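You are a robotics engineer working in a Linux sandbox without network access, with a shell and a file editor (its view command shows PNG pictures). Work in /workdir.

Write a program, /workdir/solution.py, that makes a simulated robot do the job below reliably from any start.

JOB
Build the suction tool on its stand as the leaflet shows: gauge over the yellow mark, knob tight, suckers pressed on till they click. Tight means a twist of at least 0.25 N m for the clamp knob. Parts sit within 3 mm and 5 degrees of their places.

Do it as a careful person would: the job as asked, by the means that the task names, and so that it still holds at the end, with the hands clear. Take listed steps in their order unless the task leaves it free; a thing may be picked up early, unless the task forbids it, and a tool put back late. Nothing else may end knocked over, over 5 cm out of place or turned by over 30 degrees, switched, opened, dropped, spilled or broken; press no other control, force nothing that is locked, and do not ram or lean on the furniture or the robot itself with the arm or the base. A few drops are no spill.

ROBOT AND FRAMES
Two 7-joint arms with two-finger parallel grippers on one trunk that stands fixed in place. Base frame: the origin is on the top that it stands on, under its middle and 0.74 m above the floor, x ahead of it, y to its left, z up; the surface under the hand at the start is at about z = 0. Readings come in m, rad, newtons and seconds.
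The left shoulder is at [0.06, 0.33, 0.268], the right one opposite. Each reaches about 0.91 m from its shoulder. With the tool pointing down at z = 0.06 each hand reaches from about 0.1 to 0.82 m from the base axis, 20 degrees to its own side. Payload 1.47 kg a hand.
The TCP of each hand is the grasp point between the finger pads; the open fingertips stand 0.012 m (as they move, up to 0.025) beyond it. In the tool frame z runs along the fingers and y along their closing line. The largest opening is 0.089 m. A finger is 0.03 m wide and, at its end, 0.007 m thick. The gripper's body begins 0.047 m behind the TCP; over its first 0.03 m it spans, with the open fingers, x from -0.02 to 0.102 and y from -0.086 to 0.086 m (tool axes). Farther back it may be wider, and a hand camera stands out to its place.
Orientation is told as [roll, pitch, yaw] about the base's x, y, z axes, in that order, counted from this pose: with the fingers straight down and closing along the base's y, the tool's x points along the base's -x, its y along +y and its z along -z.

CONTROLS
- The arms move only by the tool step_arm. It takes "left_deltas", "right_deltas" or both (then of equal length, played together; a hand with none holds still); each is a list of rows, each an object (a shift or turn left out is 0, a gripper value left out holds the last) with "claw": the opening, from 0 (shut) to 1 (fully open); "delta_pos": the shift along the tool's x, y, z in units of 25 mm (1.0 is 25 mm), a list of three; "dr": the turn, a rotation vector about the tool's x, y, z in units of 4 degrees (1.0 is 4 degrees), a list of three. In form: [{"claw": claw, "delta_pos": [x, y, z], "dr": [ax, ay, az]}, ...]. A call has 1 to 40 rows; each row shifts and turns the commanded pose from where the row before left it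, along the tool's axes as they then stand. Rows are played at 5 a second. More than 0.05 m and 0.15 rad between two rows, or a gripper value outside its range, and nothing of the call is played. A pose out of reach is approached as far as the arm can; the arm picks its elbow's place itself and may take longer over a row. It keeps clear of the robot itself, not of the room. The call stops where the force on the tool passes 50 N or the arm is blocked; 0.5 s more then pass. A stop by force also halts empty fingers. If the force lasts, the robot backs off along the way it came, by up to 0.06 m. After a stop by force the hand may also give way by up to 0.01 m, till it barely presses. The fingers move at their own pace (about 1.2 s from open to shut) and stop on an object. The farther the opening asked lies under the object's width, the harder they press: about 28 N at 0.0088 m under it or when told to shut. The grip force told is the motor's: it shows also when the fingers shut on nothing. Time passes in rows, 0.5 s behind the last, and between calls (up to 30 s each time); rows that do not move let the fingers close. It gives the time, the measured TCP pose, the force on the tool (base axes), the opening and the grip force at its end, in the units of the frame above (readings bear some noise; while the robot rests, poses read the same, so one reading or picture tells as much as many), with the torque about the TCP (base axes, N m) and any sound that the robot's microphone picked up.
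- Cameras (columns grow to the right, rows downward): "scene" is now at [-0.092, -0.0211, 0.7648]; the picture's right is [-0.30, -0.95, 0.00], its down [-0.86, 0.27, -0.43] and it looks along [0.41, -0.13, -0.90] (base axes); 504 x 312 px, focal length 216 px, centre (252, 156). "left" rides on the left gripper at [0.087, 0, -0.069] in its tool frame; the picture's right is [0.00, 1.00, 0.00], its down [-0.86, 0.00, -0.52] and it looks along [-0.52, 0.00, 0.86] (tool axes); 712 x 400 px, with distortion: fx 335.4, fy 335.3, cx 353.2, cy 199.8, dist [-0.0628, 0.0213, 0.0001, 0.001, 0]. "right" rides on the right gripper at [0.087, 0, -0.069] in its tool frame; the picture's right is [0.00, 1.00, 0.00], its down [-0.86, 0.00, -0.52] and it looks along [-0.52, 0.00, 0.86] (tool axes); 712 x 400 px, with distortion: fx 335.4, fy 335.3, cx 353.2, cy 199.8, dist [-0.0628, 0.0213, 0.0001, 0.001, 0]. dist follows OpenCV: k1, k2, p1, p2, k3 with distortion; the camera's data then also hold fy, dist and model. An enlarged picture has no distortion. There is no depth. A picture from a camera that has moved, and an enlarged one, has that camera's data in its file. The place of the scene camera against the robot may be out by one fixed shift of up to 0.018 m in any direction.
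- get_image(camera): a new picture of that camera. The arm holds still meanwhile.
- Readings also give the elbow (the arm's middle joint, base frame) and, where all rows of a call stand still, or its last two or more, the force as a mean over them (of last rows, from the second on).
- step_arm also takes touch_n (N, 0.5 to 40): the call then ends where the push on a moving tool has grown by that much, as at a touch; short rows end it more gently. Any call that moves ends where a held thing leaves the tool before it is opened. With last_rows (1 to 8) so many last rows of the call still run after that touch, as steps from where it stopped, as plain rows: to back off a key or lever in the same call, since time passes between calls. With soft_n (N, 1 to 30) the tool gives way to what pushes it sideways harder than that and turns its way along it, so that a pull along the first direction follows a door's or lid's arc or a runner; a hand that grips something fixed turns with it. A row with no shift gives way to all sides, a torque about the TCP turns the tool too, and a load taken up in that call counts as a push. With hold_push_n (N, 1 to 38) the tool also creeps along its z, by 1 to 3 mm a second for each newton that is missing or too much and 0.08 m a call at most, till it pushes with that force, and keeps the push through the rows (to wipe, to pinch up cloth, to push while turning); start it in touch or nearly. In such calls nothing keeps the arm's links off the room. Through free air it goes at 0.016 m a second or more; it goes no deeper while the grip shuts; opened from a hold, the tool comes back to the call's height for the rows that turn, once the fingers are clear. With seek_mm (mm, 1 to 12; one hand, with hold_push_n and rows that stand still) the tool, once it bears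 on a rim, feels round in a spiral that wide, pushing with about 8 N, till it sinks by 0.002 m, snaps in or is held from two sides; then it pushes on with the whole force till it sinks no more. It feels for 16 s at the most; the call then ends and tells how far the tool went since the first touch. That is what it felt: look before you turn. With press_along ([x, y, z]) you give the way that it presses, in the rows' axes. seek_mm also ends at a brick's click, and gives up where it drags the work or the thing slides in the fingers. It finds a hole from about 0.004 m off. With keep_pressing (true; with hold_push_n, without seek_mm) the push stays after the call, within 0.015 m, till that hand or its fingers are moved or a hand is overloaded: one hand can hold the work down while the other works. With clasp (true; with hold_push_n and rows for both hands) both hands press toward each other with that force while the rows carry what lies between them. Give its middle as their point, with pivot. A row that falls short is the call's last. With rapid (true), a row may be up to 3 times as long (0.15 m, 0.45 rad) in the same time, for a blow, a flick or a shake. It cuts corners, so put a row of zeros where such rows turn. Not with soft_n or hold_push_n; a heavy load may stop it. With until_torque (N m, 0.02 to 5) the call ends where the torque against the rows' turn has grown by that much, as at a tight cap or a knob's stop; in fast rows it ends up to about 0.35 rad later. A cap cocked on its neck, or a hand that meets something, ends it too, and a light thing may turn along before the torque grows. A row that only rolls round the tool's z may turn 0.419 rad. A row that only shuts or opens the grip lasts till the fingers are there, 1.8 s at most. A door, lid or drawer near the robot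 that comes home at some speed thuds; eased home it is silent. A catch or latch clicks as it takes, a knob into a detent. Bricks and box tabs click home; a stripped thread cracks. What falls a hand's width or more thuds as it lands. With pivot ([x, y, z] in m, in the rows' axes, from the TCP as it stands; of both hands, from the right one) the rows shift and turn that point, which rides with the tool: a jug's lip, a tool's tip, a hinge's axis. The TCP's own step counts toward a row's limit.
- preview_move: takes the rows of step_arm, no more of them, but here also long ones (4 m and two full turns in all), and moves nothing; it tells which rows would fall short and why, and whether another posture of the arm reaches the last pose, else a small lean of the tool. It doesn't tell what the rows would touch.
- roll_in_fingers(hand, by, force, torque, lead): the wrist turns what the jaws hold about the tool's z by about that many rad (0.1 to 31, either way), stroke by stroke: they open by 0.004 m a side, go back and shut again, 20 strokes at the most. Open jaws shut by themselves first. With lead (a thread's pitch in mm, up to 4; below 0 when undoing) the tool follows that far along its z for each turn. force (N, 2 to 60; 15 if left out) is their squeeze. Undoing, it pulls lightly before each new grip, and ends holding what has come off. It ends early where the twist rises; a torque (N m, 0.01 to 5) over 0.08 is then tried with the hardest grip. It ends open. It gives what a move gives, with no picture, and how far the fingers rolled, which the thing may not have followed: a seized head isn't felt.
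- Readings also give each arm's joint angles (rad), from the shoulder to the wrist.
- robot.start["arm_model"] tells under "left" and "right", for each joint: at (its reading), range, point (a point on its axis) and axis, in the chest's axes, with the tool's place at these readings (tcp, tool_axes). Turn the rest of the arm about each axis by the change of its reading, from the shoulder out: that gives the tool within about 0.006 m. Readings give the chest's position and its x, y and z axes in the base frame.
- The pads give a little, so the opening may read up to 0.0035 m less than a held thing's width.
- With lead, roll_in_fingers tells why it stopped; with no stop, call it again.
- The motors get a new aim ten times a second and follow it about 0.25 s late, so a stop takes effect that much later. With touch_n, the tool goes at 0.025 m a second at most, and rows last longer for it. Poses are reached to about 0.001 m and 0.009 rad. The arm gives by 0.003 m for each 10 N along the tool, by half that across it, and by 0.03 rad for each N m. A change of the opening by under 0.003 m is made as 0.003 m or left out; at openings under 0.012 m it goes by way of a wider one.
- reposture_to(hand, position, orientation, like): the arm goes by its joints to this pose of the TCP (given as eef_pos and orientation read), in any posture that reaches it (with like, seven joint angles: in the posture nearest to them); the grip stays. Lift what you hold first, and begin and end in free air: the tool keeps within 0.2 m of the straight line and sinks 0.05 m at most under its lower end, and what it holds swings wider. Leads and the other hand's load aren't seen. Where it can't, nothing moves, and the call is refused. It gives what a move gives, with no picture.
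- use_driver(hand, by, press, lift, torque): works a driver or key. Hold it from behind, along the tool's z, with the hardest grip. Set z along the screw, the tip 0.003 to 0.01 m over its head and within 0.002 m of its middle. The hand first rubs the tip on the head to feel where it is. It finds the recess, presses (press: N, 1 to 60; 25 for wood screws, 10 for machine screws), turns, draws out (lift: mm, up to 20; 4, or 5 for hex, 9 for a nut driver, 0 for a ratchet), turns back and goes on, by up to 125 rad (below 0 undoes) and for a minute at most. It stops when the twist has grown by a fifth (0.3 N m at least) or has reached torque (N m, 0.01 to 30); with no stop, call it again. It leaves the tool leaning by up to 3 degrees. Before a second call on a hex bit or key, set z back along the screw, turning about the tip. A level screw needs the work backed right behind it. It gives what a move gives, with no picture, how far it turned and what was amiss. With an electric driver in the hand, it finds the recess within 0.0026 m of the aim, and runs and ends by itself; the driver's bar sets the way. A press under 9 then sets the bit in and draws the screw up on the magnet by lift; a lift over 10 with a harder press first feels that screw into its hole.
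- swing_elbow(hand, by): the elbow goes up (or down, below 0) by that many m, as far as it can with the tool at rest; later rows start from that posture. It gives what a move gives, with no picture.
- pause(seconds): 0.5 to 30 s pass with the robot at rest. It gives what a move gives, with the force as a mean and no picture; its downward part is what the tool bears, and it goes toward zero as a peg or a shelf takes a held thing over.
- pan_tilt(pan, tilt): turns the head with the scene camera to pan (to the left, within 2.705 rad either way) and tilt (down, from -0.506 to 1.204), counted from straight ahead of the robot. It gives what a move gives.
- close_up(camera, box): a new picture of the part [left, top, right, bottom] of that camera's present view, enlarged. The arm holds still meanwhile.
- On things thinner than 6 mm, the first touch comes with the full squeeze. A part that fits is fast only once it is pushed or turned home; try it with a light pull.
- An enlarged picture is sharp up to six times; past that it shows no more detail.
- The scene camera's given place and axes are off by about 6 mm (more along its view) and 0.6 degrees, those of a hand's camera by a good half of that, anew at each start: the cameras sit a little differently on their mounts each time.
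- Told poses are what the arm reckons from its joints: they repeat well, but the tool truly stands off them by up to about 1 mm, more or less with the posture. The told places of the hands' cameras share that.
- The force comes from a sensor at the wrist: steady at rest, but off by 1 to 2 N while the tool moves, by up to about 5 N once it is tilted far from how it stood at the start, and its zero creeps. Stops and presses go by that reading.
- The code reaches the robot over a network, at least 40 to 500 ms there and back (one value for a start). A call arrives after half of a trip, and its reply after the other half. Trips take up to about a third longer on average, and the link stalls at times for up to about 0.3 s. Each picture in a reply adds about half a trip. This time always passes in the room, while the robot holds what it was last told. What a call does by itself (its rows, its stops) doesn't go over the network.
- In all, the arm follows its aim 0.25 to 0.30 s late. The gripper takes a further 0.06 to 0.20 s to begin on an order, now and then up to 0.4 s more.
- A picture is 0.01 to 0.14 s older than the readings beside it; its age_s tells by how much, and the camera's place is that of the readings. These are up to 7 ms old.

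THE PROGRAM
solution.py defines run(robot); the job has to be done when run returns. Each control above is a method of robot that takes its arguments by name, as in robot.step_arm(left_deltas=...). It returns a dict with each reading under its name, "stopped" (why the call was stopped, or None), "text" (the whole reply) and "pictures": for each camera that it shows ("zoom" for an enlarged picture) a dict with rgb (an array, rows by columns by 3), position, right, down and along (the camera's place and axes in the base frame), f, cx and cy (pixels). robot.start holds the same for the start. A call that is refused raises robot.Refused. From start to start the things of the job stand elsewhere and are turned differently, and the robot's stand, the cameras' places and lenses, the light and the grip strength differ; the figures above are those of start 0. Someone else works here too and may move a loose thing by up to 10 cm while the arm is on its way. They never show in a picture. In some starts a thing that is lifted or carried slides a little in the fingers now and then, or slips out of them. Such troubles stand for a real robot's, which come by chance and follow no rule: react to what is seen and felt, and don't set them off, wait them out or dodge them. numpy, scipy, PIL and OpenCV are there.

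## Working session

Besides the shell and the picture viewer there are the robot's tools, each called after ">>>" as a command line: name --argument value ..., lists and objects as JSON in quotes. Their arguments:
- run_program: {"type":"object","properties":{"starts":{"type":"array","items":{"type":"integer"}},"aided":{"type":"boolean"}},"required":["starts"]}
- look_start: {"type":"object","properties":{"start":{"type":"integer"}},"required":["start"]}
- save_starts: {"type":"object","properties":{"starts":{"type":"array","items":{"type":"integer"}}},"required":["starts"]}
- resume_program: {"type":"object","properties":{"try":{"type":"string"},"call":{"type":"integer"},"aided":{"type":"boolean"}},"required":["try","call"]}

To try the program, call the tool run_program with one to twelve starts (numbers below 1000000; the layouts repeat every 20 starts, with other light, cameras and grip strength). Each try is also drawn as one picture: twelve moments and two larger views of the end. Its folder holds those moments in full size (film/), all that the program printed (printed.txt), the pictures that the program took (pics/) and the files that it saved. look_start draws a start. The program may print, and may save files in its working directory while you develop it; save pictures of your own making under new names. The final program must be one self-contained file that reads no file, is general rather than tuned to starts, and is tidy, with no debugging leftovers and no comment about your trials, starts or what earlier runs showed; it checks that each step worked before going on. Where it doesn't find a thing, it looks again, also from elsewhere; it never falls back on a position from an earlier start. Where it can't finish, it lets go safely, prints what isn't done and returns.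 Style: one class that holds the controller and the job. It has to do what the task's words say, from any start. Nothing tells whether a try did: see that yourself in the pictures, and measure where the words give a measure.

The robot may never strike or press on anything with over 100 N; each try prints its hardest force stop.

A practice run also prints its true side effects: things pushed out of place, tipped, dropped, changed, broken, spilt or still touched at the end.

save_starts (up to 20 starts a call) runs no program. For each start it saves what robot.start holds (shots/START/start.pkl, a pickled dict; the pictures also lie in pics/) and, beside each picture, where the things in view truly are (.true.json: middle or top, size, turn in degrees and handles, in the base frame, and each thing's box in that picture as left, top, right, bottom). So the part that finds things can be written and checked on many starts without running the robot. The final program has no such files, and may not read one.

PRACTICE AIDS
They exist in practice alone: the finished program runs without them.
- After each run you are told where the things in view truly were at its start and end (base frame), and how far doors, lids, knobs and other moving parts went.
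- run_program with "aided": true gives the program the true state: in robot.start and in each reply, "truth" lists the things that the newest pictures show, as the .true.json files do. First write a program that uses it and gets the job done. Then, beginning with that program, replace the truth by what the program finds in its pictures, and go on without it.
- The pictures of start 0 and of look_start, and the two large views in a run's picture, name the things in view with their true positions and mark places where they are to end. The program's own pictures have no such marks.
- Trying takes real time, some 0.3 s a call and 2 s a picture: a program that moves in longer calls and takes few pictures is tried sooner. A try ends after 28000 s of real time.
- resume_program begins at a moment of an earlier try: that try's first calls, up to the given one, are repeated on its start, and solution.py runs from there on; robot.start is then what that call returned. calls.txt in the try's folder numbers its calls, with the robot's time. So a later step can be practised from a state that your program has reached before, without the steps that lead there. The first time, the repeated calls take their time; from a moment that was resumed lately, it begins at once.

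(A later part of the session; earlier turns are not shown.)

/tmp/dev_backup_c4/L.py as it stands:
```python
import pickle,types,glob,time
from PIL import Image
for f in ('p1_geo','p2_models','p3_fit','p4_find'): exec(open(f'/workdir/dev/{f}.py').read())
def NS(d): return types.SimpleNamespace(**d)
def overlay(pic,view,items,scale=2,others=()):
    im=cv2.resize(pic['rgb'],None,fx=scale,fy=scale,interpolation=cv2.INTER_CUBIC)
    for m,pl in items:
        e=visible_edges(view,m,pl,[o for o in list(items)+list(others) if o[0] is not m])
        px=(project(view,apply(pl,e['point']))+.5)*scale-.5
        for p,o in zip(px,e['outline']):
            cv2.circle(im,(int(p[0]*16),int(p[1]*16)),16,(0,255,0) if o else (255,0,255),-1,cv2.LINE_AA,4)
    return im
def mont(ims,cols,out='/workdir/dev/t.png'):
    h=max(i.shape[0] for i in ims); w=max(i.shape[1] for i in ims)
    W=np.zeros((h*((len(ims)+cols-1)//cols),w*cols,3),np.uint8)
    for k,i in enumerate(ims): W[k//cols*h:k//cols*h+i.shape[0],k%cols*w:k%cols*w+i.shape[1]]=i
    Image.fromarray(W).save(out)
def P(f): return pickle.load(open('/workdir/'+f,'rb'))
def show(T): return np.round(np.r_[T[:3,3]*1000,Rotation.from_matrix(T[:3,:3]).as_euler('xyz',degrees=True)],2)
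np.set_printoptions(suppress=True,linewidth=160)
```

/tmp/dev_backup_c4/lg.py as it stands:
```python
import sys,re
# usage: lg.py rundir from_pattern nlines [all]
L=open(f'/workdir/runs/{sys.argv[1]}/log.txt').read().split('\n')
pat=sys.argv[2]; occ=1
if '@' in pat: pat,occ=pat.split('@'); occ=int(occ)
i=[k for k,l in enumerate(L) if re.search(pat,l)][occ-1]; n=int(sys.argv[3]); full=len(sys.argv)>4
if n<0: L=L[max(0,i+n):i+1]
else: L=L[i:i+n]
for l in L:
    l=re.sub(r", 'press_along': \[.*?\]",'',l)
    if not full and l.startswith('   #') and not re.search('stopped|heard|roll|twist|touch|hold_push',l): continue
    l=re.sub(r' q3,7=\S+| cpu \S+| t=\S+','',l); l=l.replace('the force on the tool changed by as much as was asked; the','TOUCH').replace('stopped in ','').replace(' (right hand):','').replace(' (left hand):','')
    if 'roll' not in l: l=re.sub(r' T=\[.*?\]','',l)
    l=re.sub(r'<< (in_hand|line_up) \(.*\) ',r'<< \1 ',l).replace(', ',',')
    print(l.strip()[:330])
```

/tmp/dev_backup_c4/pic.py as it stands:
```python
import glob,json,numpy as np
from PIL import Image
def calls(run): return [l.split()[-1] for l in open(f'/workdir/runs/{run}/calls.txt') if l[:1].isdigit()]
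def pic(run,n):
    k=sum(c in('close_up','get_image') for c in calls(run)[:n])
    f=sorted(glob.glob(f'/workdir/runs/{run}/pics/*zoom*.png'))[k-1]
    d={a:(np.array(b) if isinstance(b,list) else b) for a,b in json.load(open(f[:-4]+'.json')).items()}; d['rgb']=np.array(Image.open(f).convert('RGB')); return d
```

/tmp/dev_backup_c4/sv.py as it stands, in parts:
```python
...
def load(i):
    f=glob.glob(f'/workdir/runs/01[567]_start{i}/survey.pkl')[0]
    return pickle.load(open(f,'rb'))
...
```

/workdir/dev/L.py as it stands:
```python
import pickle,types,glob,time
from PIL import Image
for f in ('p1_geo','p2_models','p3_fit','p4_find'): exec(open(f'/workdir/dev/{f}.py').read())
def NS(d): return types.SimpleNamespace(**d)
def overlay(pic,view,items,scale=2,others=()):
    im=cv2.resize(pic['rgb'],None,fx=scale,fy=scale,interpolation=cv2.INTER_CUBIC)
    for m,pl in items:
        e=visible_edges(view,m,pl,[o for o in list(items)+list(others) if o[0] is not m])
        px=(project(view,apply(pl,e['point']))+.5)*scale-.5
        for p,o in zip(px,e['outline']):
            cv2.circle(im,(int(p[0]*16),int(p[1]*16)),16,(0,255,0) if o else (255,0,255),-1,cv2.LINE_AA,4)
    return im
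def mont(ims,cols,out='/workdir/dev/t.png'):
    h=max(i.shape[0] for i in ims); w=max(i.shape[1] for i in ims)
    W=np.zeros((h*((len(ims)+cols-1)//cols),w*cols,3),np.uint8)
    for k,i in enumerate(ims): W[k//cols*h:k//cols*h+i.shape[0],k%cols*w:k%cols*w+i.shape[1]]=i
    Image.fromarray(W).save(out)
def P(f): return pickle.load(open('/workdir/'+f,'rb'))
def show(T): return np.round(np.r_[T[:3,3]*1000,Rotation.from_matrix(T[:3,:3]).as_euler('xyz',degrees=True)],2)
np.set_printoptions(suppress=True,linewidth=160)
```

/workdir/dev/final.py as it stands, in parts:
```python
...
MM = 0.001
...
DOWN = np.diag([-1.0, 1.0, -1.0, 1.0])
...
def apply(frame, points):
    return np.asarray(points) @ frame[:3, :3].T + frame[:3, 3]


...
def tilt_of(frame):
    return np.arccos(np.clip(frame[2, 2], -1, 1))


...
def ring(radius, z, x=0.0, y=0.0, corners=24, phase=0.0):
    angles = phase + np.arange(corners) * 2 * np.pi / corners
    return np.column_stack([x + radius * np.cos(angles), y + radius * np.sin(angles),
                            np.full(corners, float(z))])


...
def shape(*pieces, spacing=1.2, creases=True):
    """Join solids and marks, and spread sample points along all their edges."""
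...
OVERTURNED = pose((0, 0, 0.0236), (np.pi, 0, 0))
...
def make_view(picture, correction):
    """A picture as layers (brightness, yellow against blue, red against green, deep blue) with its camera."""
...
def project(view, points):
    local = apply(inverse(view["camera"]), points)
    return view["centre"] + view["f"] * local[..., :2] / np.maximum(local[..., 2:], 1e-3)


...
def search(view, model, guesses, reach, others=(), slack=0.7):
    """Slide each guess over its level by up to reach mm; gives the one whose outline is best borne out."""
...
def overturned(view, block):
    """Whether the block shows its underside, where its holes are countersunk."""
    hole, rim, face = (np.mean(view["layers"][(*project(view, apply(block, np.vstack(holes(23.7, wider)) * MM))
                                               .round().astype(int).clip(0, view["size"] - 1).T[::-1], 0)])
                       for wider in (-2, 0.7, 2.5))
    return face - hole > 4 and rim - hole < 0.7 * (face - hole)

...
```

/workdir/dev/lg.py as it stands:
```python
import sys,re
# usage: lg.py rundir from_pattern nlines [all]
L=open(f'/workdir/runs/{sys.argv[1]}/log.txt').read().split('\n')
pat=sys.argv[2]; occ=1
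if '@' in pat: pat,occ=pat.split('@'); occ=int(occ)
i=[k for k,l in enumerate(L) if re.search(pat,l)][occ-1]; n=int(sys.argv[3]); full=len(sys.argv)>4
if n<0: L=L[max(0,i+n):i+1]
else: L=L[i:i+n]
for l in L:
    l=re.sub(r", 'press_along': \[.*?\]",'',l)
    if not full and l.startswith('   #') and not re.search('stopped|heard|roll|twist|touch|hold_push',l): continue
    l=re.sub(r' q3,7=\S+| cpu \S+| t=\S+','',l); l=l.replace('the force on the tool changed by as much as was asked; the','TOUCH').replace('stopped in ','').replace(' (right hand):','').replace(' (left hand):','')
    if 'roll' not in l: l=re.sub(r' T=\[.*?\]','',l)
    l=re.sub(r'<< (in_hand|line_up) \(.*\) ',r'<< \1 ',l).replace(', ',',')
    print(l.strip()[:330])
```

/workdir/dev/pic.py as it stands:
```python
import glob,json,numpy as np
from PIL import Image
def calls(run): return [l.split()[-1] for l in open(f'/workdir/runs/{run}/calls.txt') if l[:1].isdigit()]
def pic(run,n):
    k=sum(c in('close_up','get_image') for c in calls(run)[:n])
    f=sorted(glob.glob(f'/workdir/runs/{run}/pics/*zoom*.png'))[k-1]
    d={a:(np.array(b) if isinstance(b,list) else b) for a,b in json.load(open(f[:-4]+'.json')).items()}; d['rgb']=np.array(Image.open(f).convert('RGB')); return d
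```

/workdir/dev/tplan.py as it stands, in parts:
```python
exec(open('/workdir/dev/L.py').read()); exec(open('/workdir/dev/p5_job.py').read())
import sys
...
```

>>> run_program --starts '[1,4,9,12,15,18]' --aided true

```text
start 1: the program ran to its end; ended at 1489 s after 653 calls; force stops 0; side effects: none; picture: runs/028_start1/film.png
truly, at the start (base frame, m): ejector block middle [0.217, -0.048, 0.012], turned -73.0 degrees; suction frame middle [0.12, 0.143, 0.012], turned -48.0 degrees; clamp knob middle [0.434, -0.191, 0.011], turned -152.0 degrees; bellows sucker middle [0.24, -0.132, 0.015], turned -44.0 degrees; bellows sucker middle [0.488, -0.137, 0.015], turned -150.0 degrees; bellows sucker middle [0.21, -0.183, 0.015], turned 172.0 degrees; bellows sucker middle [0.514, -0.247, 0.015], turned 10.0 degrees; leaflet middle [0.5, 0.064, 0.133], turned -40.0 degrees
truly, at the end (base frame, m): ejector block middle [0.349, -0.075, 0.062], turned 136.0 degrees; suction frame middle [0.347, -0.077, 0.086], turned -45.0 degrees; clamp knob middle [0.347, -0.078, 0.095], turned -136.0 degrees; bellows sucker middle [0.281, -0.06, 0.103], turned -72.0 degrees; bellows sucker middle [0.329, -0.012, 0.103], turned -86.0 degrees; bellows sucker middle [0.364, -0.143, 0.103], turned -172.0 degrees; bellows sucker middle [0.412, -0.095, 0.103], turned 23.0 degrees
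Setback: dev drop.
Setback: dev drop.
Setback: dev drop.
Setback: dev drop.
Setback: dev drop.
Setback: dev drop.
Setback: the sucker lies too close to something for this grip.
Setback: the sucker lies too close to something for this grip.
Setback: the sucker lies too close to something for this grip.
Setback: dev drop.
The suction tool is built.

start 4: the program ran to its end; ended at 2746 s after 1050 calls; force stops 0; side effects: none; picture: runs/028_start4/film.png
truly, at the start (base frame, m): ejector block middle [0.18, 0.001, 0.012], turned -79.0 degrees; suction frame middle [0.272, 0.079, 0.012], turned -40.0 degrees; clamp knob middle [0.395, -0.178, 0.011], turned -176.0 degrees; bellows sucker middle [0.584, -0.278, 0.015], turned 127.0 degrees; bellows sucker middle [0.468, -0.216, 0.015], turned -47.0 degrees; bellows sucker middle [0.616, -0.176, 0.015], turned 43.0 degrees; bellows sucker middle [0.243, -0.187, 0.015], turned -22.0 degrees; leaflet middle [0.506, 0.082, 0.133], turned -45.0 degrees
truly, at the end (base frame, m): ejector block middle [0.349, -0.075, 0.062], turned -46.0 degrees; suction frame middle [0.346, -0.077, 0.086], turned -45.0 degrees; clamp knob middle [0.346, -0.078, 0.095], turned -69.0 degrees; bellows sucker middle [0.364, -0.143, 0.103], turned -8.0 degrees; bellows sucker middle [0.329, -0.012, 0.103], turned -40.0 degrees; bellows sucker middle [0.412, -0.096, 0.103], turned 88.0 degrees; bellows sucker middle [0.281, -0.059, 0.103], turned -7.0 degrees
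Setback: dev drop.
Setback: the block lies upside down.
solution.py:1541: UserWarning: Gimbal lock detected. Setting third angle to zero since it is not possible to uniquely determine all angles.
  if isinstance(x,(tuple,list)): return '('+','.join(_fmt(y) for y in x[:(1 if isinstance(x,list) else 8)])+')'
solution.py:1588: UserWarning: Gimbal lock detected. Setting third angle to zero since it is not possible to uniquely determine all angles.
  _log('<<',name,_fmt(r) if r is not None else '',extra,f'cpu {_time.process_time()-t:.1f}')
Setback: the block lies upside down.
Setback: the block lies upside down.
Setback: the block lies too close to something for this grip.
Setback: dev drop.
Setback: dev drop.
Setback: dev drop.
Setback: the sucker is not where it was seen.
Setback: dev drop.
Setback: the sucker is not where it was seen.
Setback: dev drop.
Setback: the sucker is not where it was seen.
Setback: dev drop.
Setback: step_arm was refused: row 1 steps farther than a row can; nothing moved.
Setback: the part is not between the fingers.
Setback: step_arm was refused: row 1 steps farther than a row can; nothing moved.
The suction tool is built.

start 9: the program ran to its end; ended at 2594 s after 933 calls; force stops 0; side effects: none; picture: runs/028_start9/film.png
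truly, at the start (base frame, m): ejector block middle [0.237, -0.125, 0.012], turned 37.0 degrees; suction frame middle [0.118, 0.076, 0.012], turned 125.0 degrees; clamp knob middle [0.261, -0.266, 0.011], turned -7.0 degrees; bellows sucker middle [0.442, -0.182, 0.015], turned 109.0 degrees; bellows sucker middle [0.597, -0.318, 0.015], turned -64.0 degrees; bellows sucker middle [0.425, -0.376, 0.015], turned -83.0 degrees; bellows sucker middle [0.361, -0.268, 0.015], turned -81.0 degrees; leaflet middle [0.512, 0.067, 0.133], turned -42.0 degrees
truly, at the end (base frame, m): ejector block middle [0.385, -0.11, 0.062], turned -44.0 degrees; suction frame middle [0.382, -0.113, 0.086], turned 135.0 degrees; clamp knob middle [0.382, -0.113, 0.095], turned 11.0 degrees; bellows sucker middle [0.364, -0.047, 0.103], turned -42.0 degrees; bellows sucker middle [0.448, -0.131, 0.103], turned -32.0 degrees; bellows sucker middle [0.316, -0.095, 0.103], turned -58.0 degrees; bellows sucker middle [0.4, -0.179, 0.103], turned 19.0 degrees
Setback: dev drop.
Setback: no hand can get at the block as it seems to lie.
Setback: dev drop.
Setback: no hand can get at the frame as it seems to lie.
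Setback: dev drop.
Setback: the sucker is not where it was seen.
Setback: dev drop.
Setback: the sucker is not where it was seen.
Setback: the right arm fell short: out of reach.
Setback: the sucker is not where it was seen.
Setback: dev drop.
Setback: dev drop.
Setback: the part is not between the fingers.
Setback: the sucker is not where it was seen.
Setback: dev drop.
Setback: the sucker is not where it was seen.
The suction tool is built.

start 12: the program ran to its end; ended at 573 s after 212 calls; force stops 0; side effects: none; picture: runs/028_start12/film.png
truly, at the start (base frame, m): ejector block middle [0.195, -0.154, 0.012], turned -129.0 degrees; suction frame middle [0.152, 0.098, 0.012], turned -123.0 degrees; clamp knob middle [0.476, -0.284, 0.011], turned -50.0 degrees; bellows sucker middle [0.594, -0.299, 0.015], turned -140.0 degrees; bellows sucker middle [0.45, -0.169, 0.015], turned -17.0 degrees; bellows sucker middle [0.551, -0.36, 0.015], turned -2.0 degrees; bellows sucker middle [0.365, -0.369, 0.015], turned 0.0 degrees; leaflet middle [0.506, 0.011, 0.133], turned -45.0 degrees
truly, at the end (base frame, m): ejector block middle [0.349, -0.146, 0.062], turned -45.0 degrees; suction frame middle [0.317, -0.055, 0.048], turned 125.0 degrees; clamp knob middle [0.476, -0.284, 0.011], turned -50.0 degrees; bellows sucker middle [0.594, -0.299, 0.015], turned -140.0 degrees; bellows sucker middle [0.45, -0.169, 0.015], turned -17.0 degrees; bellows sucker middle [0.551, -0.36, 0.015], turned -2.0 degrees; bellows sucker middle [0.365, -0.369, 0.015], turned 0.0 degrees
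Setback: dev drop.
Setback: dev drop.
Giving up: no loose frame was found. Not fitted: frame, knob, sucker, sucker, sucker, sucker.

start 15: the program ran to its end; ended at 1546 s after 574 calls; force stops 0; side effects: none; picture: runs/028_start15/film.png
truly, at the start (base frame, m): ejector block middle [0.189, -0.038, 0.012], turned 171.0 degrees; suction frame middle [0.181, 0.15, 0.012], turned 170.0 degrees; clamp knob middle [0.109, -0.237, 0.011], turned 111.0 degrees; bellows sucker middle [0.367, -0.071, 0.015], turned 58.0 degrees; bellows sucker middle [0.141, -0.157, 0.015], turned -90.0 degrees; bellows sucker middle [0.275, -0.257, 0.015], turned 24.0 degrees; bellows sucker middle [0.381, -0.288, 0.015], turned 101.0 degrees; leaflet middle [0.517, -0.139, 0.133], turned -88.0 degrees
truly, at the end (base frame, m): ejector block middle [0.294, -0.15, 0.062], turned 90.0 degrees; suction frame middle [0.29, -0.15, 0.086], turned 90.0 degrees; clamp knob middle [0.151, -0.292, 0.011], turned 99.0 degrees; bellows sucker middle [0.38, -0.015, 0.013], turned 164.0 degrees; bellows sucker middle [0.141, -0.157, 0.015], turned -90.0 degrees; bellows sucker middle [0.275, -0.257, 0.015], turned 24.0 degrees; bellows sucker middle [0.381, -0.288, 0.015], turned 101.0 degrees
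Setback: dev drop.
Setback: dev drop.
Setback: dev drop.
Setback: the knob is not where it was seen.
Setback: the knob moved away from the fingers.
Setback: the knob moved away from the fingers.
Setback: the knob moved away from the fingers.
Setback: the knob moved away from the fingers.
Setback: the knob moved away from the fingers.
Setback: the knob moved away from the fingers.
Setback: the knob moved away from the fingers.
Setback: the knob moved away from the fingers.
Setback: the knob moved away from the fingers.
Setback: the right arm fell short: out of reach.
Setback: the knob moved away from the fingers.
Setback: the right arm fell short: out of reach.
Setback: the knob moved away from the fingers.
Giving up: the knob could not be fitted. Not fitted: knob, sucker, sucker, sucker, sucker.

start 18: the program ran to its end; ended at 1050 s after 322 calls; force stops 0; side effects: vt knob on the floor; picture: runs/028_start18/film.png
truly, at the start (base frame, m): ejector block middle [0.13, -0.187, 0.012], turned 154.0 degrees; suction frame middle [0.145, 0.101, 0.012], turned 101.0 degrees; clamp knob middle [0.415, -0.248, 0.011], turned 28.0 degrees; bellows sucker middle [0.352, -0.309, 0.015], turned 54.0 degrees; bellows sucker middle [0.4, -0.345, 0.015], turned -64.0 degrees; bellows sucker middle [0.636, -0.327, 0.015], turned 153.0 degrees; bellows sucker middle [0.601, -0.259, 0.015], turned -49.0 degrees; leaflet middle [0.485, 0.038, 0.133], turned -46.0 degrees
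truly, at the end (base frame, m): 
Setback: dev drop.
Setback: dev drop.
Setback: dev drop.
Setback: no hand can get at the knob as it seems to lie.
Giving up: no loose knob was found. Not fitted: knob, sucker, sucker, sucker, sucker.
```

```bash
cd /workdir && python3 dev/st.py 028 | cut -c1-150 | sed 's/ \+$//' | tr '\n' ';' | sed 's/;028/\n028/g; s/;  /; /g; s/!!dev drop//g; s/\.0,/,/g; s/\.0 t/ t/g; s/ 0[0-9]*\/[0-9.]*//g; s/!!the [a-z]* is not where it was seen/NOTSEEN/g; s/!!the knob moved away from the fingers/MOVED/g; s/ | t[0-9]*[^;]*/ ON/g'
```

```text
028_start1; r-bl {146, -162, 12 t180} ; l-bl ON; r-fr {17, -99, 36 t21} ; l-fr DOWN; l-fr ON; r-kn {9, 50, 95 t0} ; r-kn ON; l-su {34, -59, 104 t0} ; l-su ON; r-su {-31, 64, 112 t7}  <thud>; r-su ON; r-su {33, -60, 104 t0} {-86, 50, 14 t84} ; l-su ON; r-su !!the sucker lies too close to something for this g; r-su !!the sucker lies too close to something for this g; r-su !!the sucker lies too close to something for this g; r-su DOWN; r-su DOWN; r-su {6, -113, 14 t84} ; r-su DOWN; l-su ON; r-bl <thud> {25, -63, 19 t169} ; r-bl DOWN; r-bl !!the block lies upside down; l-bl DOWN; l-bl DOWN; l-bl !!the block lies upside down; r-bl DOWN; r-bl DOWN; r-bl !!the block lies upside down; r-bl DOWN; r-bl !!the block lies too close to something for this gr; r-bl DOWN; r-bl ON; l-fr {-16, -72, 18 t7} ; l-fr DOWN; r-fr ON; r-kn <thud> {64, 54, 15 t31} ; l-kn DOWN; l-kn ON; r-su <thud> {-27, 309, 15 t0} {183, 248, 15 t180} {-122, 260, 15 t0} ; l-su ON; l-su NOTSEEN; r-su <thud> ; r-su ON; l-su NOTSEEN; r-su DOWN; r-su DOWN; r-su {34, 59, 104 t0} ; r-su ON; l-su NOTSEEN; r-su DOWN; r-su DOWN; r-su <thud> ; r-su DOWN; r-su !!step_arm was refused: row 1 steps farther than a; r-su !!the part is not between the fingers; r-su DOWN;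 r-su !!step_arm was refused: row 1 steps farther than a; r-su DOWN; r-su ON; l-bl {106, -27, 28 t90}  !!no hand can get at the block as it seems to lie; PUSH; PUSH; l-bl ON; r-fr {10, -124, 16 t3}  !!no hand can get at the frame as it seems to lie; r-fr ON; l-kn <thud> {218, 83, 11 t180} ; r-kn DOWN; r-kn DOWN; l-kn ON; l-su NOTSEEN; r-su <thud> {87, 42, 14 t84} ; r-su NOTSEEN; r-su ON; r-su !!the right arm fell short: out of reach; l-su NOTSEEN; r-su DOWN; r-su DOWN; r-su {87, 42, 14 t84} {79, 304, 14 t84} ; r-su DOWN; r-su ON; r-su DOWN; r-su DOWN; r-su {33, -57, 106 t13} ; l-su !!the part is not between the fingers; l-su NOTSEEN; r-su DOWN; r-su DOWN; r-su ON; r-su DOWN; r-su {-61, 130, 14 t84} ; r-su NOTSEEN; r-su DOWN; r-su ON; l-bl <thud> {185, -161, 12 t0} ; r-bl DOWN; l-bl ON; r-fr {-46, -87, 48 t33} 
028_start15; r-bl {131, -211, 12 t180} ; r-bl ON; r-fr {-58, -74, 18 t8} ; l-fr ON; r-kn DOWN; l-kn {139, 143, 11 t180} ; r-kn NOTSEEN; r-kn MOVED; r-kn MOVED; r-kn MOVED; r-kn MOVED; r-kn MOVED; r-kn MOVED; r-kn MOVED; r-kn MOVED; r-kn MOVED; r-kn !!the right arm fell short: out of reach; r-kn MOVED; r-kn !!the right arm fell short: out of reach; r-kn MOVED
028_start18; r-bl DOWN; r-bl {115, -103, 12 t0} ; l-bl ON; r-fr {1, -73, 54 t39} ; r-fr DOWN; r-fr ON; r-kn <thud, thud> {-210, 479, -727 t174}  !!no hand can get at the knob as it seems to lie;
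```

```bash
cd /workdir && python3 dev/lg.py 028_start18 'DROP knob' 70 | grep -v '^fit' | cut -c1-250 | head -24; echo; n=$(grep -n 'REFUSED' runs/028_start4/log.txt | head -1 | cut -d: -f1); sed -n "$((n-9)),$((n+3))p" runs/028_start4/log.txt | grep -v ' fit ' | cut -c1-220
```

```text
DROP knob [4.8 27.4 121.8 -0.2 0.1 31.9]
#232 step r n=5  [362.4 -172.3 151.5 -0.1 -0.1 166.9] F=[0.1,-0.1,0.0] w=0.0595/0.1  heard: thud,thud
DROPPED at [-210.0,479.0,-727.0] [0.833,-0.34,-0.727] tilt 174
!! work_on dev drop
>> let_go ()
<< let_go
>> work_on (knob)
<< note_parts  pic237 right su(352,-309,0) su(604,-259,0) su(401,-346,0) su(641,-326,0) ODD p knob[0.833,-0.34,-0.727] tilt 174
<< note_parts  pic245 None su(604,-259,0) su(401,-346,0) su(641,-326,0) su(353,-309,0)
<< note_parts  pic248 right su(604,-259,0) su(401,-346,0) su(641,-326,0) su(353,-309,0)
<< note_parts  pic250 right su(341,-337,72) su(604,-259,0) su(401,-346,0) su(641,-326,0)
<< note_parts  pic252 right su(351,-309,0) su(399,-346,0) su(600,-260,0) su(641,-326,0) kn(288,-99,89)
<< next_move
!! work_on no hand can get at the knob as it seems to lie
>> let_go ()
<< let_go
>> work_on (knob)
<< note_parts  pic260 None su(604,-259,0) su(401,-346,0) su(353,-309,0) su(641,-326,0)
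<< note_parts  pic263 right su(604,-259,0) su(401,-346,0) su(353,-309,0) su(641,-326,0)
<< note_parts  pic265 right su(352,-310,0) su(604,-259,0) su(401,-346,0) su(641,-326,0)
<< note_parts  pic267 right su(352,-310,0) su(636,-328,0) su(604,-259,0) su(401,-346,0)
<< note_parts  pic270 right su(352,-310,0) su(636,-328,0) su(604,-259,0) su(401,-346,0)
<< note_parts  pic272 right su(352,-339,72) su(636,-328,0) su(604,-259,0) su(401,-346,0)
<< note_parts  pic274 right su(352,-309,0) su(399,-346,0) su(601,-260,0) su(636,-328,0)

>> work_on (sucker)
   #904 step r t=2369.0 n=29  [306.2 -194.6 339.3 -0.3 0.0 -99.1] F=[1.0, 0.2, -0.5] T=[0.01, 0.16, -0.02] w=0.054/0.0 q3,7=-0.668,-0.202 
   #905 repo r t=2371.5 n=0  [249.8 -226.4 630.2 0.0 0.1 -151.4] F=[1.0, -0.1, -0.5] T=[0.04, 0.14, -0.03] w=0.054/0.1 q3,7=0.007,-0.002 
   #906 step r t=2373.5 n=3  [249.7 -226.4 630.1 0.0 0.1 -151.4] F=[1.0, -0.2, -0.4] T=[0.06, 0.14, -0.02] w=0.0888/0.1 q3,7=0.007,-0.002 
<< note_parts  pic911 None su(361,-435,84) ODD sucker[0.352, -0.435, 0.014] tilt 84 cpu 2.4
<< next_move (right,[339.6 -458.1 27.7 180.0 -56.3 47.5],[4.6 0.0 35.1 -180.0 -27.7 -180.0],([320.8 -448.9 0.0 0.0 0.0 -135.1]))  cpu 5.7
>> pick (right,sucker)
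   #912 repo r t=2389.7 n=0  [305.6 -196.0 339.9 -0.3 -0.1 -65.0] F=[1.2, 0.3, -0.2] T=[-0.02, 0.18, -0.02] w=0.0888/0.0 q3,7=-0.003,-1.501 
   #913 step r t=2398.9 n=40  [205.7 -205.9 170.8 -0.2 28.2 -98.7] F=[0.3, 0.8, -1.3] T=[0.0, 0.04, 0.0] w=0.0888/0.1 q3,7=-0.942,-0.415 
   REFUSED step_arm was refused: row 1 steps farther than a row can; nothing moved
!! pick step_arm was refused: row 1 steps farther than a row can; nothing moved
!! work_on step_arm was refused: row 1 steps farther than a row can; nothing moved
>> let_go ()
```

```bash
cd /workdir && cat > dev/tover.py <<'E'
exec(open('/workdir/dev/L.py').read()); exec(open('/workdir/dev/pic.py').read())
import sys,os
out=[]
for d in sorted(glob.glob('/workdir/runs/02[4-9]*')+glob.glob('/workdir/runs/03*')):
    run=os.path.basename(d)
    try: R=P(f'runs/{run}/rec.pkl')
    except Exception: continue
    for r in R:
        if r['name']!='block' or r['where']!='sight' or r['share']<.45 or not r['truth']: continue
        t=[t for t in r['truth'] if 'block' in t['name']]
        if not t or 5<t[0]['tilt']<175 or abs(r['place'][2,2])<.99: continue
        p=pic(run,r['n']); v=make_view(p,np.eye(4)); v['camera']=r['camera']
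        pl=r['place'] if r['place'][2,2]>0 else r['place']@OVERTURNED
        out.append(dict(run=run,n=r['n'],rgb=p['rgb'],view=v,place=pl,over=t[0]['tilt']>90,z=r['tool'][2,3],lean=np.degrees(tilt_of(r['tool']@DOWN))))
pickle.dump(out,open('/tmp/over.pkl','wb')); print(len(out),sum(o['over'] for o in out))
E
python3 dev/tover.py; cat > /tmp/o2.py <<'E'
exec(open('/workdir/dev/L.py').read())
O=pickle.load(open('/tmp/over.pkl','rb'))
def top(o,s=4):
    g=np.stack(np.meshgrid(np.arange(-28,28,1/s),np.arange(-12,12,1/s)),-1)
    px=project(o['view'],apply(o['place'],np.stack([g[...,1],g[...,0],np.full(g.shape[:2],23.7)],-1)*MM))
    im=cv2.remap(o['rgb'],px.astype(np.float32),None,cv2.INTER_LINEAR).astype(float)
    im=np.clip(im*110/max(np.median(im),5),0,255).astype(np.uint8)
    cv2.putText(im,f"{o['run'][1:3]}s{o['run'][9:]} z{o['z']*1000:.0f} l{o['lean']:.0f} {'OVER' if o['over'] else ''} {int(overturned(o['view'],o['place']))}",(2,11),0,.4,(255,255,0))
    return im
A=[o for o in O if o['over']]; B=[o for o in O if not o['over']]
mont([top(o) for o in A[:30]+B[::len(B)//18][:18]],6)
E
python3 /tmp/o2.py
```

```text
159 28
```

View /workdir/dev/t.png

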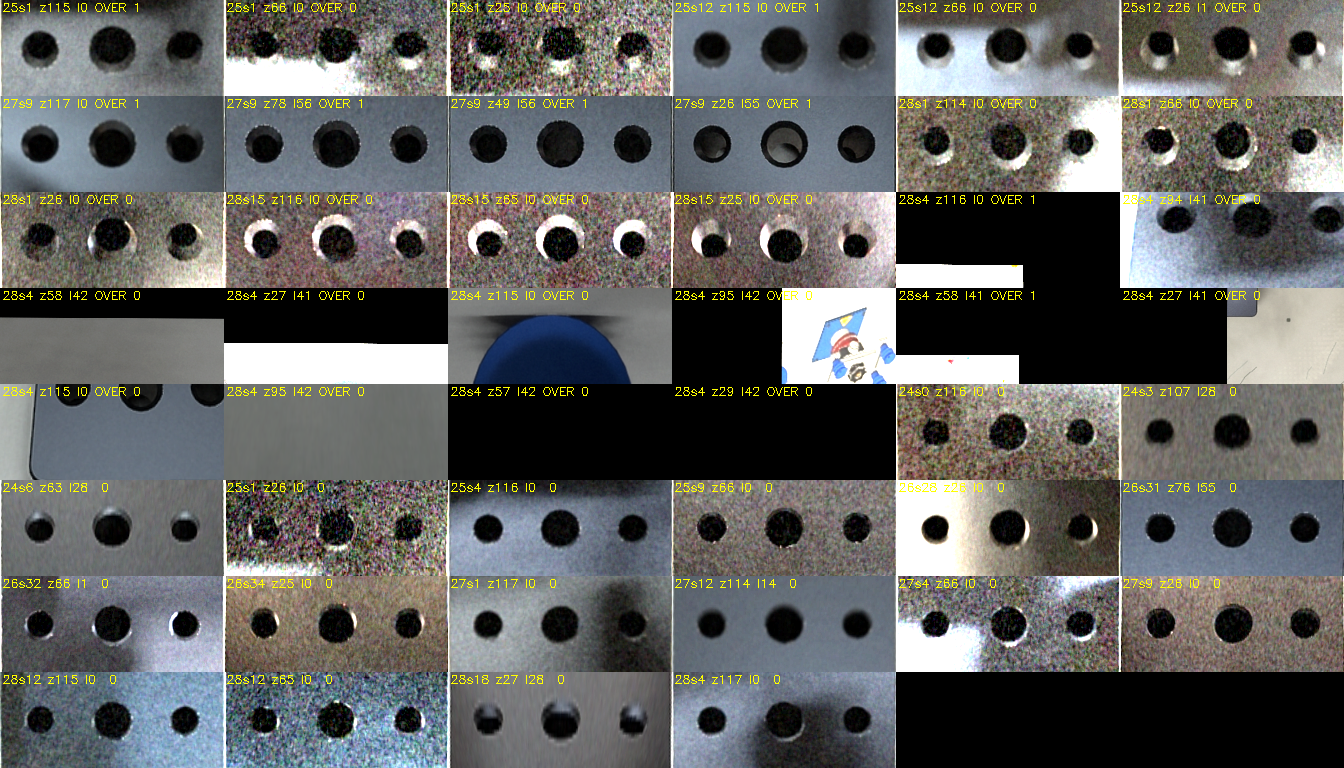

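```bash
cd /workdir && ls runs/028_start4/pics | grep -c png; ls runs/028_start4/pics | head -4;  ls runs/028_start4/pics | tail -2; head -c 400 runs/028_start4/calls.txt; grep -n -E 'DROPPED|next_move|<< sight|!! pick|<< set_down' runs/028_start4/log.txt | sed -n 5,42p | cut -c1-210
```

```text
277
000_left.json
000_left.png
000_right.json
000_right.png
998_zoom.json
998_zoom.png
1 1.9 s step_arm
2 5.7 s reposture_to
3 7.1 s step_arm
4 8.9 s step_arm
5 13.1 s reposture_to
6 14.6 s step_arm
7 15.9 s pan_tilt
8 16.2 s close_up
9 16.6 s close_up
10 17.1 s close_up
11 17.4 s close_up
12 22.8 s reposture_to
13 27.4 s step_arm
14 27.7 s close_up
15 32.5 s step_arm
16 32.8 s close_up
17 37.6 s step_arm
18 37.9 s close_up
19 42.8 s step_arm
20 43.0 s close_up
21 47.9 s step_arm
2270:DROPPED at [25.0, -63.0, 19.0] [0.284, -0.051, 0.019] tilt 169
79:<< next_move (right,[279.1 -51.0 30.7 170.6 -4.2 21.5],[0.0 0.0 25.6 -180.0 0.0 -180.0],([173.3 -52.6 0.0 0.0 0.0 -135.1]))  cpu 0.4
88:<< sight [282.0 -54.6 6.3 10.8 1.4 -158.8] ERR [-0.3, -0.5, -0.8] tilt 10.9 true tilt 169 cpu 0.3
91:<< sight [281.9 -54.6 6.0 10.6 2.6 -158.7] ERR [-0.6, -0.7, -1.0] tilt 10.9 true tilt 169 cpu 0.3
97:<< sight [281.8 -54.5 6.6 10.4 4.2 -158.5] ERR [-1.0, -0.7, -0.4] tilt 11.2 true tilt 169 cpu 0.2
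110:<< set_down   cpu 0.1
114:<< next_move (right,[174.0 -52.6 25.6 180.0 0.0 44.8],[0.0 0.0 25.6 180.0 0.0 180.0],([346.5 -77.8 50.0 0.0 0.0 -135.1]))  cpu 0.2
124:!! pick the block lies upside down
133:<< next_move (left,[180.4 -46.2 27.6 180.0 -41.5 -135.1],[4.1 0.0 9.0 -0.0 -41.5 0.0],([177.0 -16.6 32.0 -104.9 90.0 0.0]))  cpu 0.8
142:<< sight [173.6 -52.6 23.6 180.0 0.0 -135.1] ERR [-0.3, -0.5, -0.4] tilt 180.0 true tilt 180 cpu 0.3
145:<< sight [173.6 -52.5 23.6 180.0 0.0 -135.1] ERR [-0.3, -0.4, -0.4] tilt 180.0 true tilt 180 cpu 0.2
151:<< sight [173.7 -52.7 23.6 -180.0 0.0 -135.1] ERR [-0.2, -0.5, -0.4] tilt 180.0 true tilt 180 cpu 0.2
164:<< set_down   cpu 0.1
171:<< next_move (left,[173.1 -19.5 41.0 -180.0 -48.5 104.8],[11.6 -0.0 26.6 180.0 -41.5 180.0],([173.3 -52.6 0.0 0.0 0.0 134.9]))  cpu 6.7
177:<< sight [171.2 5.7 31.6 -0.4 89.7 -75.5] ERR [0.3, 0.1, -1.3] tilt 89.7 true tilt 90 cpu 0.3
180:<< sight [171.2 5.1 31.9 6.0 89.5 -69.1] ERR [0.3, -0.5, -1.0] tilt 89.5 true tilt 90 cpu 0.3
186:<< sight [171.5 4.5 32.1 -3.9 88.4 -79.1] ERR [0.5, -1.0, -0.6] tilt 88.4 true tilt 90 cpu 0.2
200:<< set_down   cpu 0.5
207:<< next_move (left,[165.3 -48.6 25.6 180.0 0.0 -44.7],[0.0 0.0 25.6 -180.0 0.0 -180.0],([346.6 -77.8 50.0 0.0 0.0 -135.1]))  cpu 0.2
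214:!! pick the block lies upside down
223:<< next_move (right,[176.9 -56.2 27.6 180.0 -41.5 135.1],[4.1 -0.0 9.0 0.0 -41.5 0.0],([342.2 -361.2 32.0 75.1 90.0 0.0]))  cpu 1.3
232:<< sight [170.7 -49.7 23.6 -180.0 -0.0 135.1] ERR [-0.2, 0.2, -0.4] tilt 180.0 true tilt 180 cpu 0.3
235:<< sight [170.7 -49.4 23.6 180.0 -0.0 135.1] ERR [-0.1, 0.5, -0.4] tilt 180.0 true tilt 180 cpu 0.2
241:<< sight [170.5 -49.5 23.6 180.0 0.0 135.2] ERR [-0.4, 0.4, -0.4] tilt 180.0 true tilt 180 cpu 0.2
254:<< set_down   cpu 0.6
261:<< next_move (right,[341.1 -365.3 41.0 180.0 -48.5 -75.1],[11.6 -0.0 26.6 180.0 -41.5 180.0],([321.1 -349.9 0.0 0.0 0.0 104.9]))  cpu 2.4
267:<< sight [348.5 -384.4 31.3 -11.7 89.5 92.9] ERR [0.4, -0.8, -1.6] tilt 89.5 true tilt 90 cpu 0.3
270:<< sight [348.7 -384.0 32.2 -35.3 89.8 69.3] ERR [0.6, -0.4, -0.8] tilt 89.9 true tilt 90 cpu 0.3
276:<< sight [348.5 -383.8 33.2 -173.0 89.8 -68.4] ERR [0.5, -0.2, 0.2] tilt 90.2 true tilt 90 cpu 0.2
289:<< set_down   cpu 0.1
296:<< next_move (right,[320.5 -355.9 25.6 180.0 0.0 -75.0],[0.0 0.0 25.6 180.0 0.0 180.0],([346.5 -77.8 50.0 0.0 0.0 -135.1]))  cpu 0.2
303:!! pick the block lies upside down
312:<< next_move (right,[323.9 -357.3 27.6 180.0 41.5 -75.1],[-4.1 0.0 9.0 -0.0 -41.5 180.0],([367.0 -336.5 32.0 75.1 90.0 0.0]))  cpu 2.7
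321:<< sight [321.8 -348.0 23.6 180.0 0.0 104.9] ERR [-0.5, 2.1, -0.4] tilt 180.0 true tilt 180 cpu 0.3
324:<< sight [321.4 -348.3 23.6 180.0 0.0 105.0] ERR [-0.9, 1.8, -0.4] tilt 180.0 true tilt 180 cpu 0.3
330:<< sight [321.7 -349.3 23.6 -180.0 0.0 104.6] ERR [-0.5, 0.8, -0.4] tilt 180.0 true tilt 180 cpu 0.2
343:<< set_down   cpu 0.1
350:<< next_move (right,[375.0 -370.9 41.0 180.0 48.5 -74.8],[-11.6 0.0 26.6 180.0 -41.5 -0.0],([395.3 -374.9 0.0 0.0 0.0 -75.1]))  cpu 0.4
```

```bash
cd /workdir && python3 - <<'E'
s=open('dev/pic.py').read()
s=s.replace("f=sorted(glob.glob(f'/workdir/runs/{run}/pics/*zoom*.png'))[k-1]","f=sorted(glob.glob(f'/workdir/runs/{run}/pics/*zoom*.png'),key=lambda f:int(f.split('/')[-1].split('_')[0]))[k-1]")
open('dev/pic.py','w').write(s)
E
python3 dev/tover.py; cat > /tmp/o3.py <<'E'
exec(open('/workdir/dev/L.py').read())
O=pickle.load(open('/tmp/over.pkl','rb'))
def sample(view,pts): return cv2.remap(view['layers'][...,0],project(view,pts).reshape(len(pts),-1,2).astype(np.float32),None,cv2.INTER_LINEAR).reshape(pts.shape[:-1])
def metric(view,block,a=.75,b=1.75,q=35,sh=.6):
    best=0
    for dx,dy in itertools.product(np.arange(-sh,sh+.01,.3),repeat=2):
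        V=[]
        for w in (-2,a,b,b+1):
            pts=np.array([[ring(r+w+k,23.7,dx,y+dy,48) for r,y in((3.45,-18),(4.65,0),(3.45,18))] for k in(-.15,0,.15)])*MM
            V.append(sample(view,apply(block,pts)).mean(0).reshape(3,8,6).mean(-1))
        hole,rim,face,far=V
        s=(np.abs(rim-face)-np.abs(face-far))/(np.maximum(face,rim)+2)
        v=np.percentile(s,q)
        if dx==dy==-sh or v>best: best=v
    return best
for kw in (dict(),dict(q=50),dict(q=50,sh=0),dict(q=50,sh=.3),dict(a=.85,b=1.65,q=50,sh=.3)):
  print(kw)
  for lo,hi in((.09,1),(.045,.09),(0,.045)):
    A=sorted(round(metric(o['view'],o['place'],**kw),2) for o in O if o['over'] and lo<o['z']<hi); B=sorted(round(metric(o['view'],o['place'],**kw),2) for o in O if not o['over'] and lo<o['z']<hi)
    print('  ',lo,np.array(A),len(B),np.array(B[-5:]))
E
python3 /tmp/o3.py
```

```text
159 28
{}
   0.09 [0.07 0.17 0.21 0.22 0.32 0.37 0.46 0.49 0.53 0.62 0.77] 44 [0.04 0.04 0.05 0.05 0.05]
   0.045 [0.05 0.08 0.17 0.18 0.31 0.6  0.72 0.75 0.81] 44 [0.05 0.05 0.05 0.05 0.06]
   0 [0.   0.14 0.19 0.22 0.24 0.75 0.8  0.83] 43 [0.05 0.05 0.05 0.06 0.06]
{'q': 50}
   0.09 [0.14 0.23 0.27 0.32 0.38 0.42 0.52 0.56 0.6  0.62 0.8 ] 44 [0.08 0.08 0.08 0.09 0.09]
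   0.045 [0.12 0.2  0.23 0.27 0.4  0.66 0.72 0.77 0.83] 44 [0.08 0.08 0.08 0.09 0.1 ]
   0 [0.01 0.21 0.24 0.31 0.32 0.77 0.81 0.84] 43 [0.09 0.09 0.09 0.09 0.1 ]
{'q': 50, 'sh': 0}
   0.09 [0.07 0.16 0.17 0.29 0.37 0.38 0.5  0.52 0.6  0.62 0.8 ] 44 [0.04 0.04 0.05 0.05 0.07]
   0.045 [0.06 0.09 0.09 0.1  0.13 0.66 0.72 0.77 0.83] 44 [0.04 0.05 0.05 0.05 0.05]
   0 [0.01 0.13 0.14 0.16 0.19 0.77 0.81 0.84] 43 [0.05 0.05 0.05 0.06 0.06]
{'q': 50, 'sh': 0.3}
   0.09 [0.13 0.22 0.25 0.32 0.38 0.42 0.52 0.56 0.6  0.62 0.8 ] 44 [0.06 0.06 0.06 0.08 0.09]
   0.045 [0.11 0.17 0.18 0.2  0.31 0.66 0.72 0.77 0.83] 44 [0.07 0.07 0.07 0.07 0.08]
   0 [0.01 0.17 0.22 0.24 0.28 0.77 0.81 0.84] 43 [0.07 0.08 0.08 0.08 0.08]
{'a': 0.85, 'b': 1.65, 'q': 50, 'sh': 0.3}
   0.09 [0.08 0.18 0.19 0.26 0.33 0.34 0.43 0.46 0.5  0.52 0.72] 44 [0.04 0.04 0.04 0.05 0.08]
   0.045 [0.08 0.08 0.13 0.14 0.23 0.58 0.63 0.7  0.78] 44 [0.05 0.05 0.05 0.05 0.06]
   0 [0.   0.14 0.14 0.18 0.22 0.7  0.77 0.78] 43 [0.05 0.06 0.06 0.06 0.07]
```

```bash
cd /workdir && n=$(grep -n '!! pick the knob moved' runs/028_start15/log.txt | head -1 | cut -d: -f1); sed -n "$((n-22)),$((n))p" runs/028_start15/log.txt | cut -c1-200 | sed 's/T=\[[^]]*\]//'; cat > /tmp/v.py <<'E'
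exec(open('/workdir/dev/L.py').read()); exec(open('/workdir/dev/pic.py').read())
import re
L=[l for l in open('/workdir/runs/028_start12/log.txt') if 'note_parts' in l]
ns=[int(re.search(r'pic(\d+)',l)[1]) for l in L if ' None' not in l][-16:][:4]
print(ns)
mont([cv2.resize(pic('028_start12',n)['rgb'],(712,400)) for n in ns],2)
E
python3 /tmp/v.py; grep note_parts runs/028_start12/log.txt | tail -24 | awk '{print $3,$4,$NF}' | tr '\n' ' '
```

```text
   #223 step r t=498.3 n=3  [250.0 -226.3 630.0 -0.2 0.0 -151.3] F=[-0.1, 0.4, -0.4]  w=0.0888/0.1 q3,7=-0.009,0.002 
<< note_parts  pic228 None su(141,-159,0) su(276,-257,0) su(382,-287,0) su(370,-25,84) ODD  block[0.294, -0.15, 0.062] tilt 180 ODD p knob[0.151, -0.292, 0.011] tilt 180 ODD sucker[0.38, -0.015, 0.013
   #229 repo r t=507.1 n=0  [305.7 -195.6 339.7 0.0 -0.1 118.5] F=[0.0, 0.3, -0.3]  w=0.0888/0.1 q3,7=0.01,1.562 
   #230 step r t=510.6 n=14  [290.4 -150.8 169.5 0.1 0.0 128.0] F=[0.2, 0.3, -0.1]  w=0.0888/0.1 q3,7=0.106,1.513 
<< note_parts  pic231 right kn(150,-292,180) su(372,-26,84) su(140,-157,0) su(275,-257,0) su(382,-287,0) ODD  block[0.294, -0.15, 0.062] tilt 180 ODD p knob[0.151, -0.292, 0.011] tilt 180 ODD sucker[0
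<< next_move (right,[159.3 -295.8 29.3 180.0 41.5 -23.2],[-2.0 0.0 13.6 -41.5 0.0 -90.0],([193.1 37.6 19.9 84.0 0.0 -30.3]))  cpu 41.6
>> pick (right,knob)
   #232 step r t=544.4 n=14  [305.0 -195.5 340.0 -0.3 -0.1 119.1] F=[-0.1, 0.5, -0.3]  w=0.0888/0.2 q3,7=0.01,1.557 
   #233 repo r t=547.0 n=0  [249.9 -226.3 629.8 0.1 0.3 -151.2] F=[0.0, 0.4, -0.2]  w=0.0888/0.1 q3,7=0.007,-0.005 
   #234 step r t=548.2 n=3  [250.0 -226.3 629.8 0.1 0.3 -151.3] F=[0.0, 0.6, -0.4]  w=0.0888/0.0 q3,7=0.007,-0.003 
   #235 repo r t=550.7 n=0  [305.9 -195.7 339.3 -0.2 -0.1 -178.4] F=[0.1, 0.5, -0.1]  w=0.0888/0.1 q3,7=0.014,0.456 
   #236 step r t=556.8 n=27  [213.7 -319.9 96.8 0.2 -41.6 156.4] F=[-0.3, 0.6, -0.4]  w=0.0888/0.0 q3,7=-0.45,0.229 
   #237 step r t=558.5 n=3  [213.8 -319.9 96.9 0.2 -41.5 156.4] F=[-0.2, 0.7, -0.5]  w=0.0636/0.0 q3,7=-0.45,0.229 
      fit knob pic238 [151.5 -291.6 21.1 -179.8 -0.0 67.2] d=[-0.3, 0.5, 0.6] share 0.80
<< sight [151.5 -291.6 20.5 -180.0 0.0 67.2] ERR [0.5, 0.4, -1.0] tilt 180.0 true tilt 180 cpu 0.3
   #239 step r t=560.3 n=3  [186.0 -306.7 59.6 0.2 -41.5 157.0] F=[-0.2, 0.4, -0.3]  w=0.0636/0.1 q3,7=-0.435,0.206 
      fit knob pic240 [151.5 -291.8 20.9 -179.7 0.0 67.2] d=[0.2, -0.0, 0.4] share 0.75
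<< sight [151.5 -291.8 20.5 180.0 0.0 67.2] ERR [0.5, 0.2, -1.0] tilt 180.0 true tilt 180 cpu 0.3
   #241 step r t=561.7 n=1  [181.4 -304.2 54.4 0.2 -41.5 157.4] F=[0.0, 0.4, -0.4]  w=0.0636/0.1 q3,7=-0.429,0.202 
   #242 step r t=562.6 n=9 {'touch_n': 6} [181.8 -304.2 54.5 0.1 -41.4 157.5] F=[-0.1, 0.4, -0.4]  w=0.0636/0.1 q3,7=-0.429,0.202 
      fit knob pic243 [151.6 -291.7 21.2 -179.6 0.0 67.3] d=[2.4, -1.2, 0.7] share 0.68
<< sight [151.6 -291.7 20.5 180.0 0.0 67.3] ERR [0.6, 0.3, -1.0] tilt 180.0 true tilt 180 cpu 0.2
!! pick the knob moved away from the fingers
[69, 149, 160, 162]
pic48 None 13.0 pic69 left 5.4 pic97 None 11.3 pic127 None 5.4 pic149 right 14.3 pic157 None 4.2 pic160 right 15.4 pic162 right 15.4 pic164 right 6.6 pic172 None 4.7 pic177 None 2.9 pic182 None 0.4 pic185 right 1.3 pic187 right 3.4 pic189 right 0.3 pic192 right 1.4 pic194 right 3.2 pic196 right 0.1 pic202 right 3.5 pic204 right 0.1 pic206 right 0.1 
```

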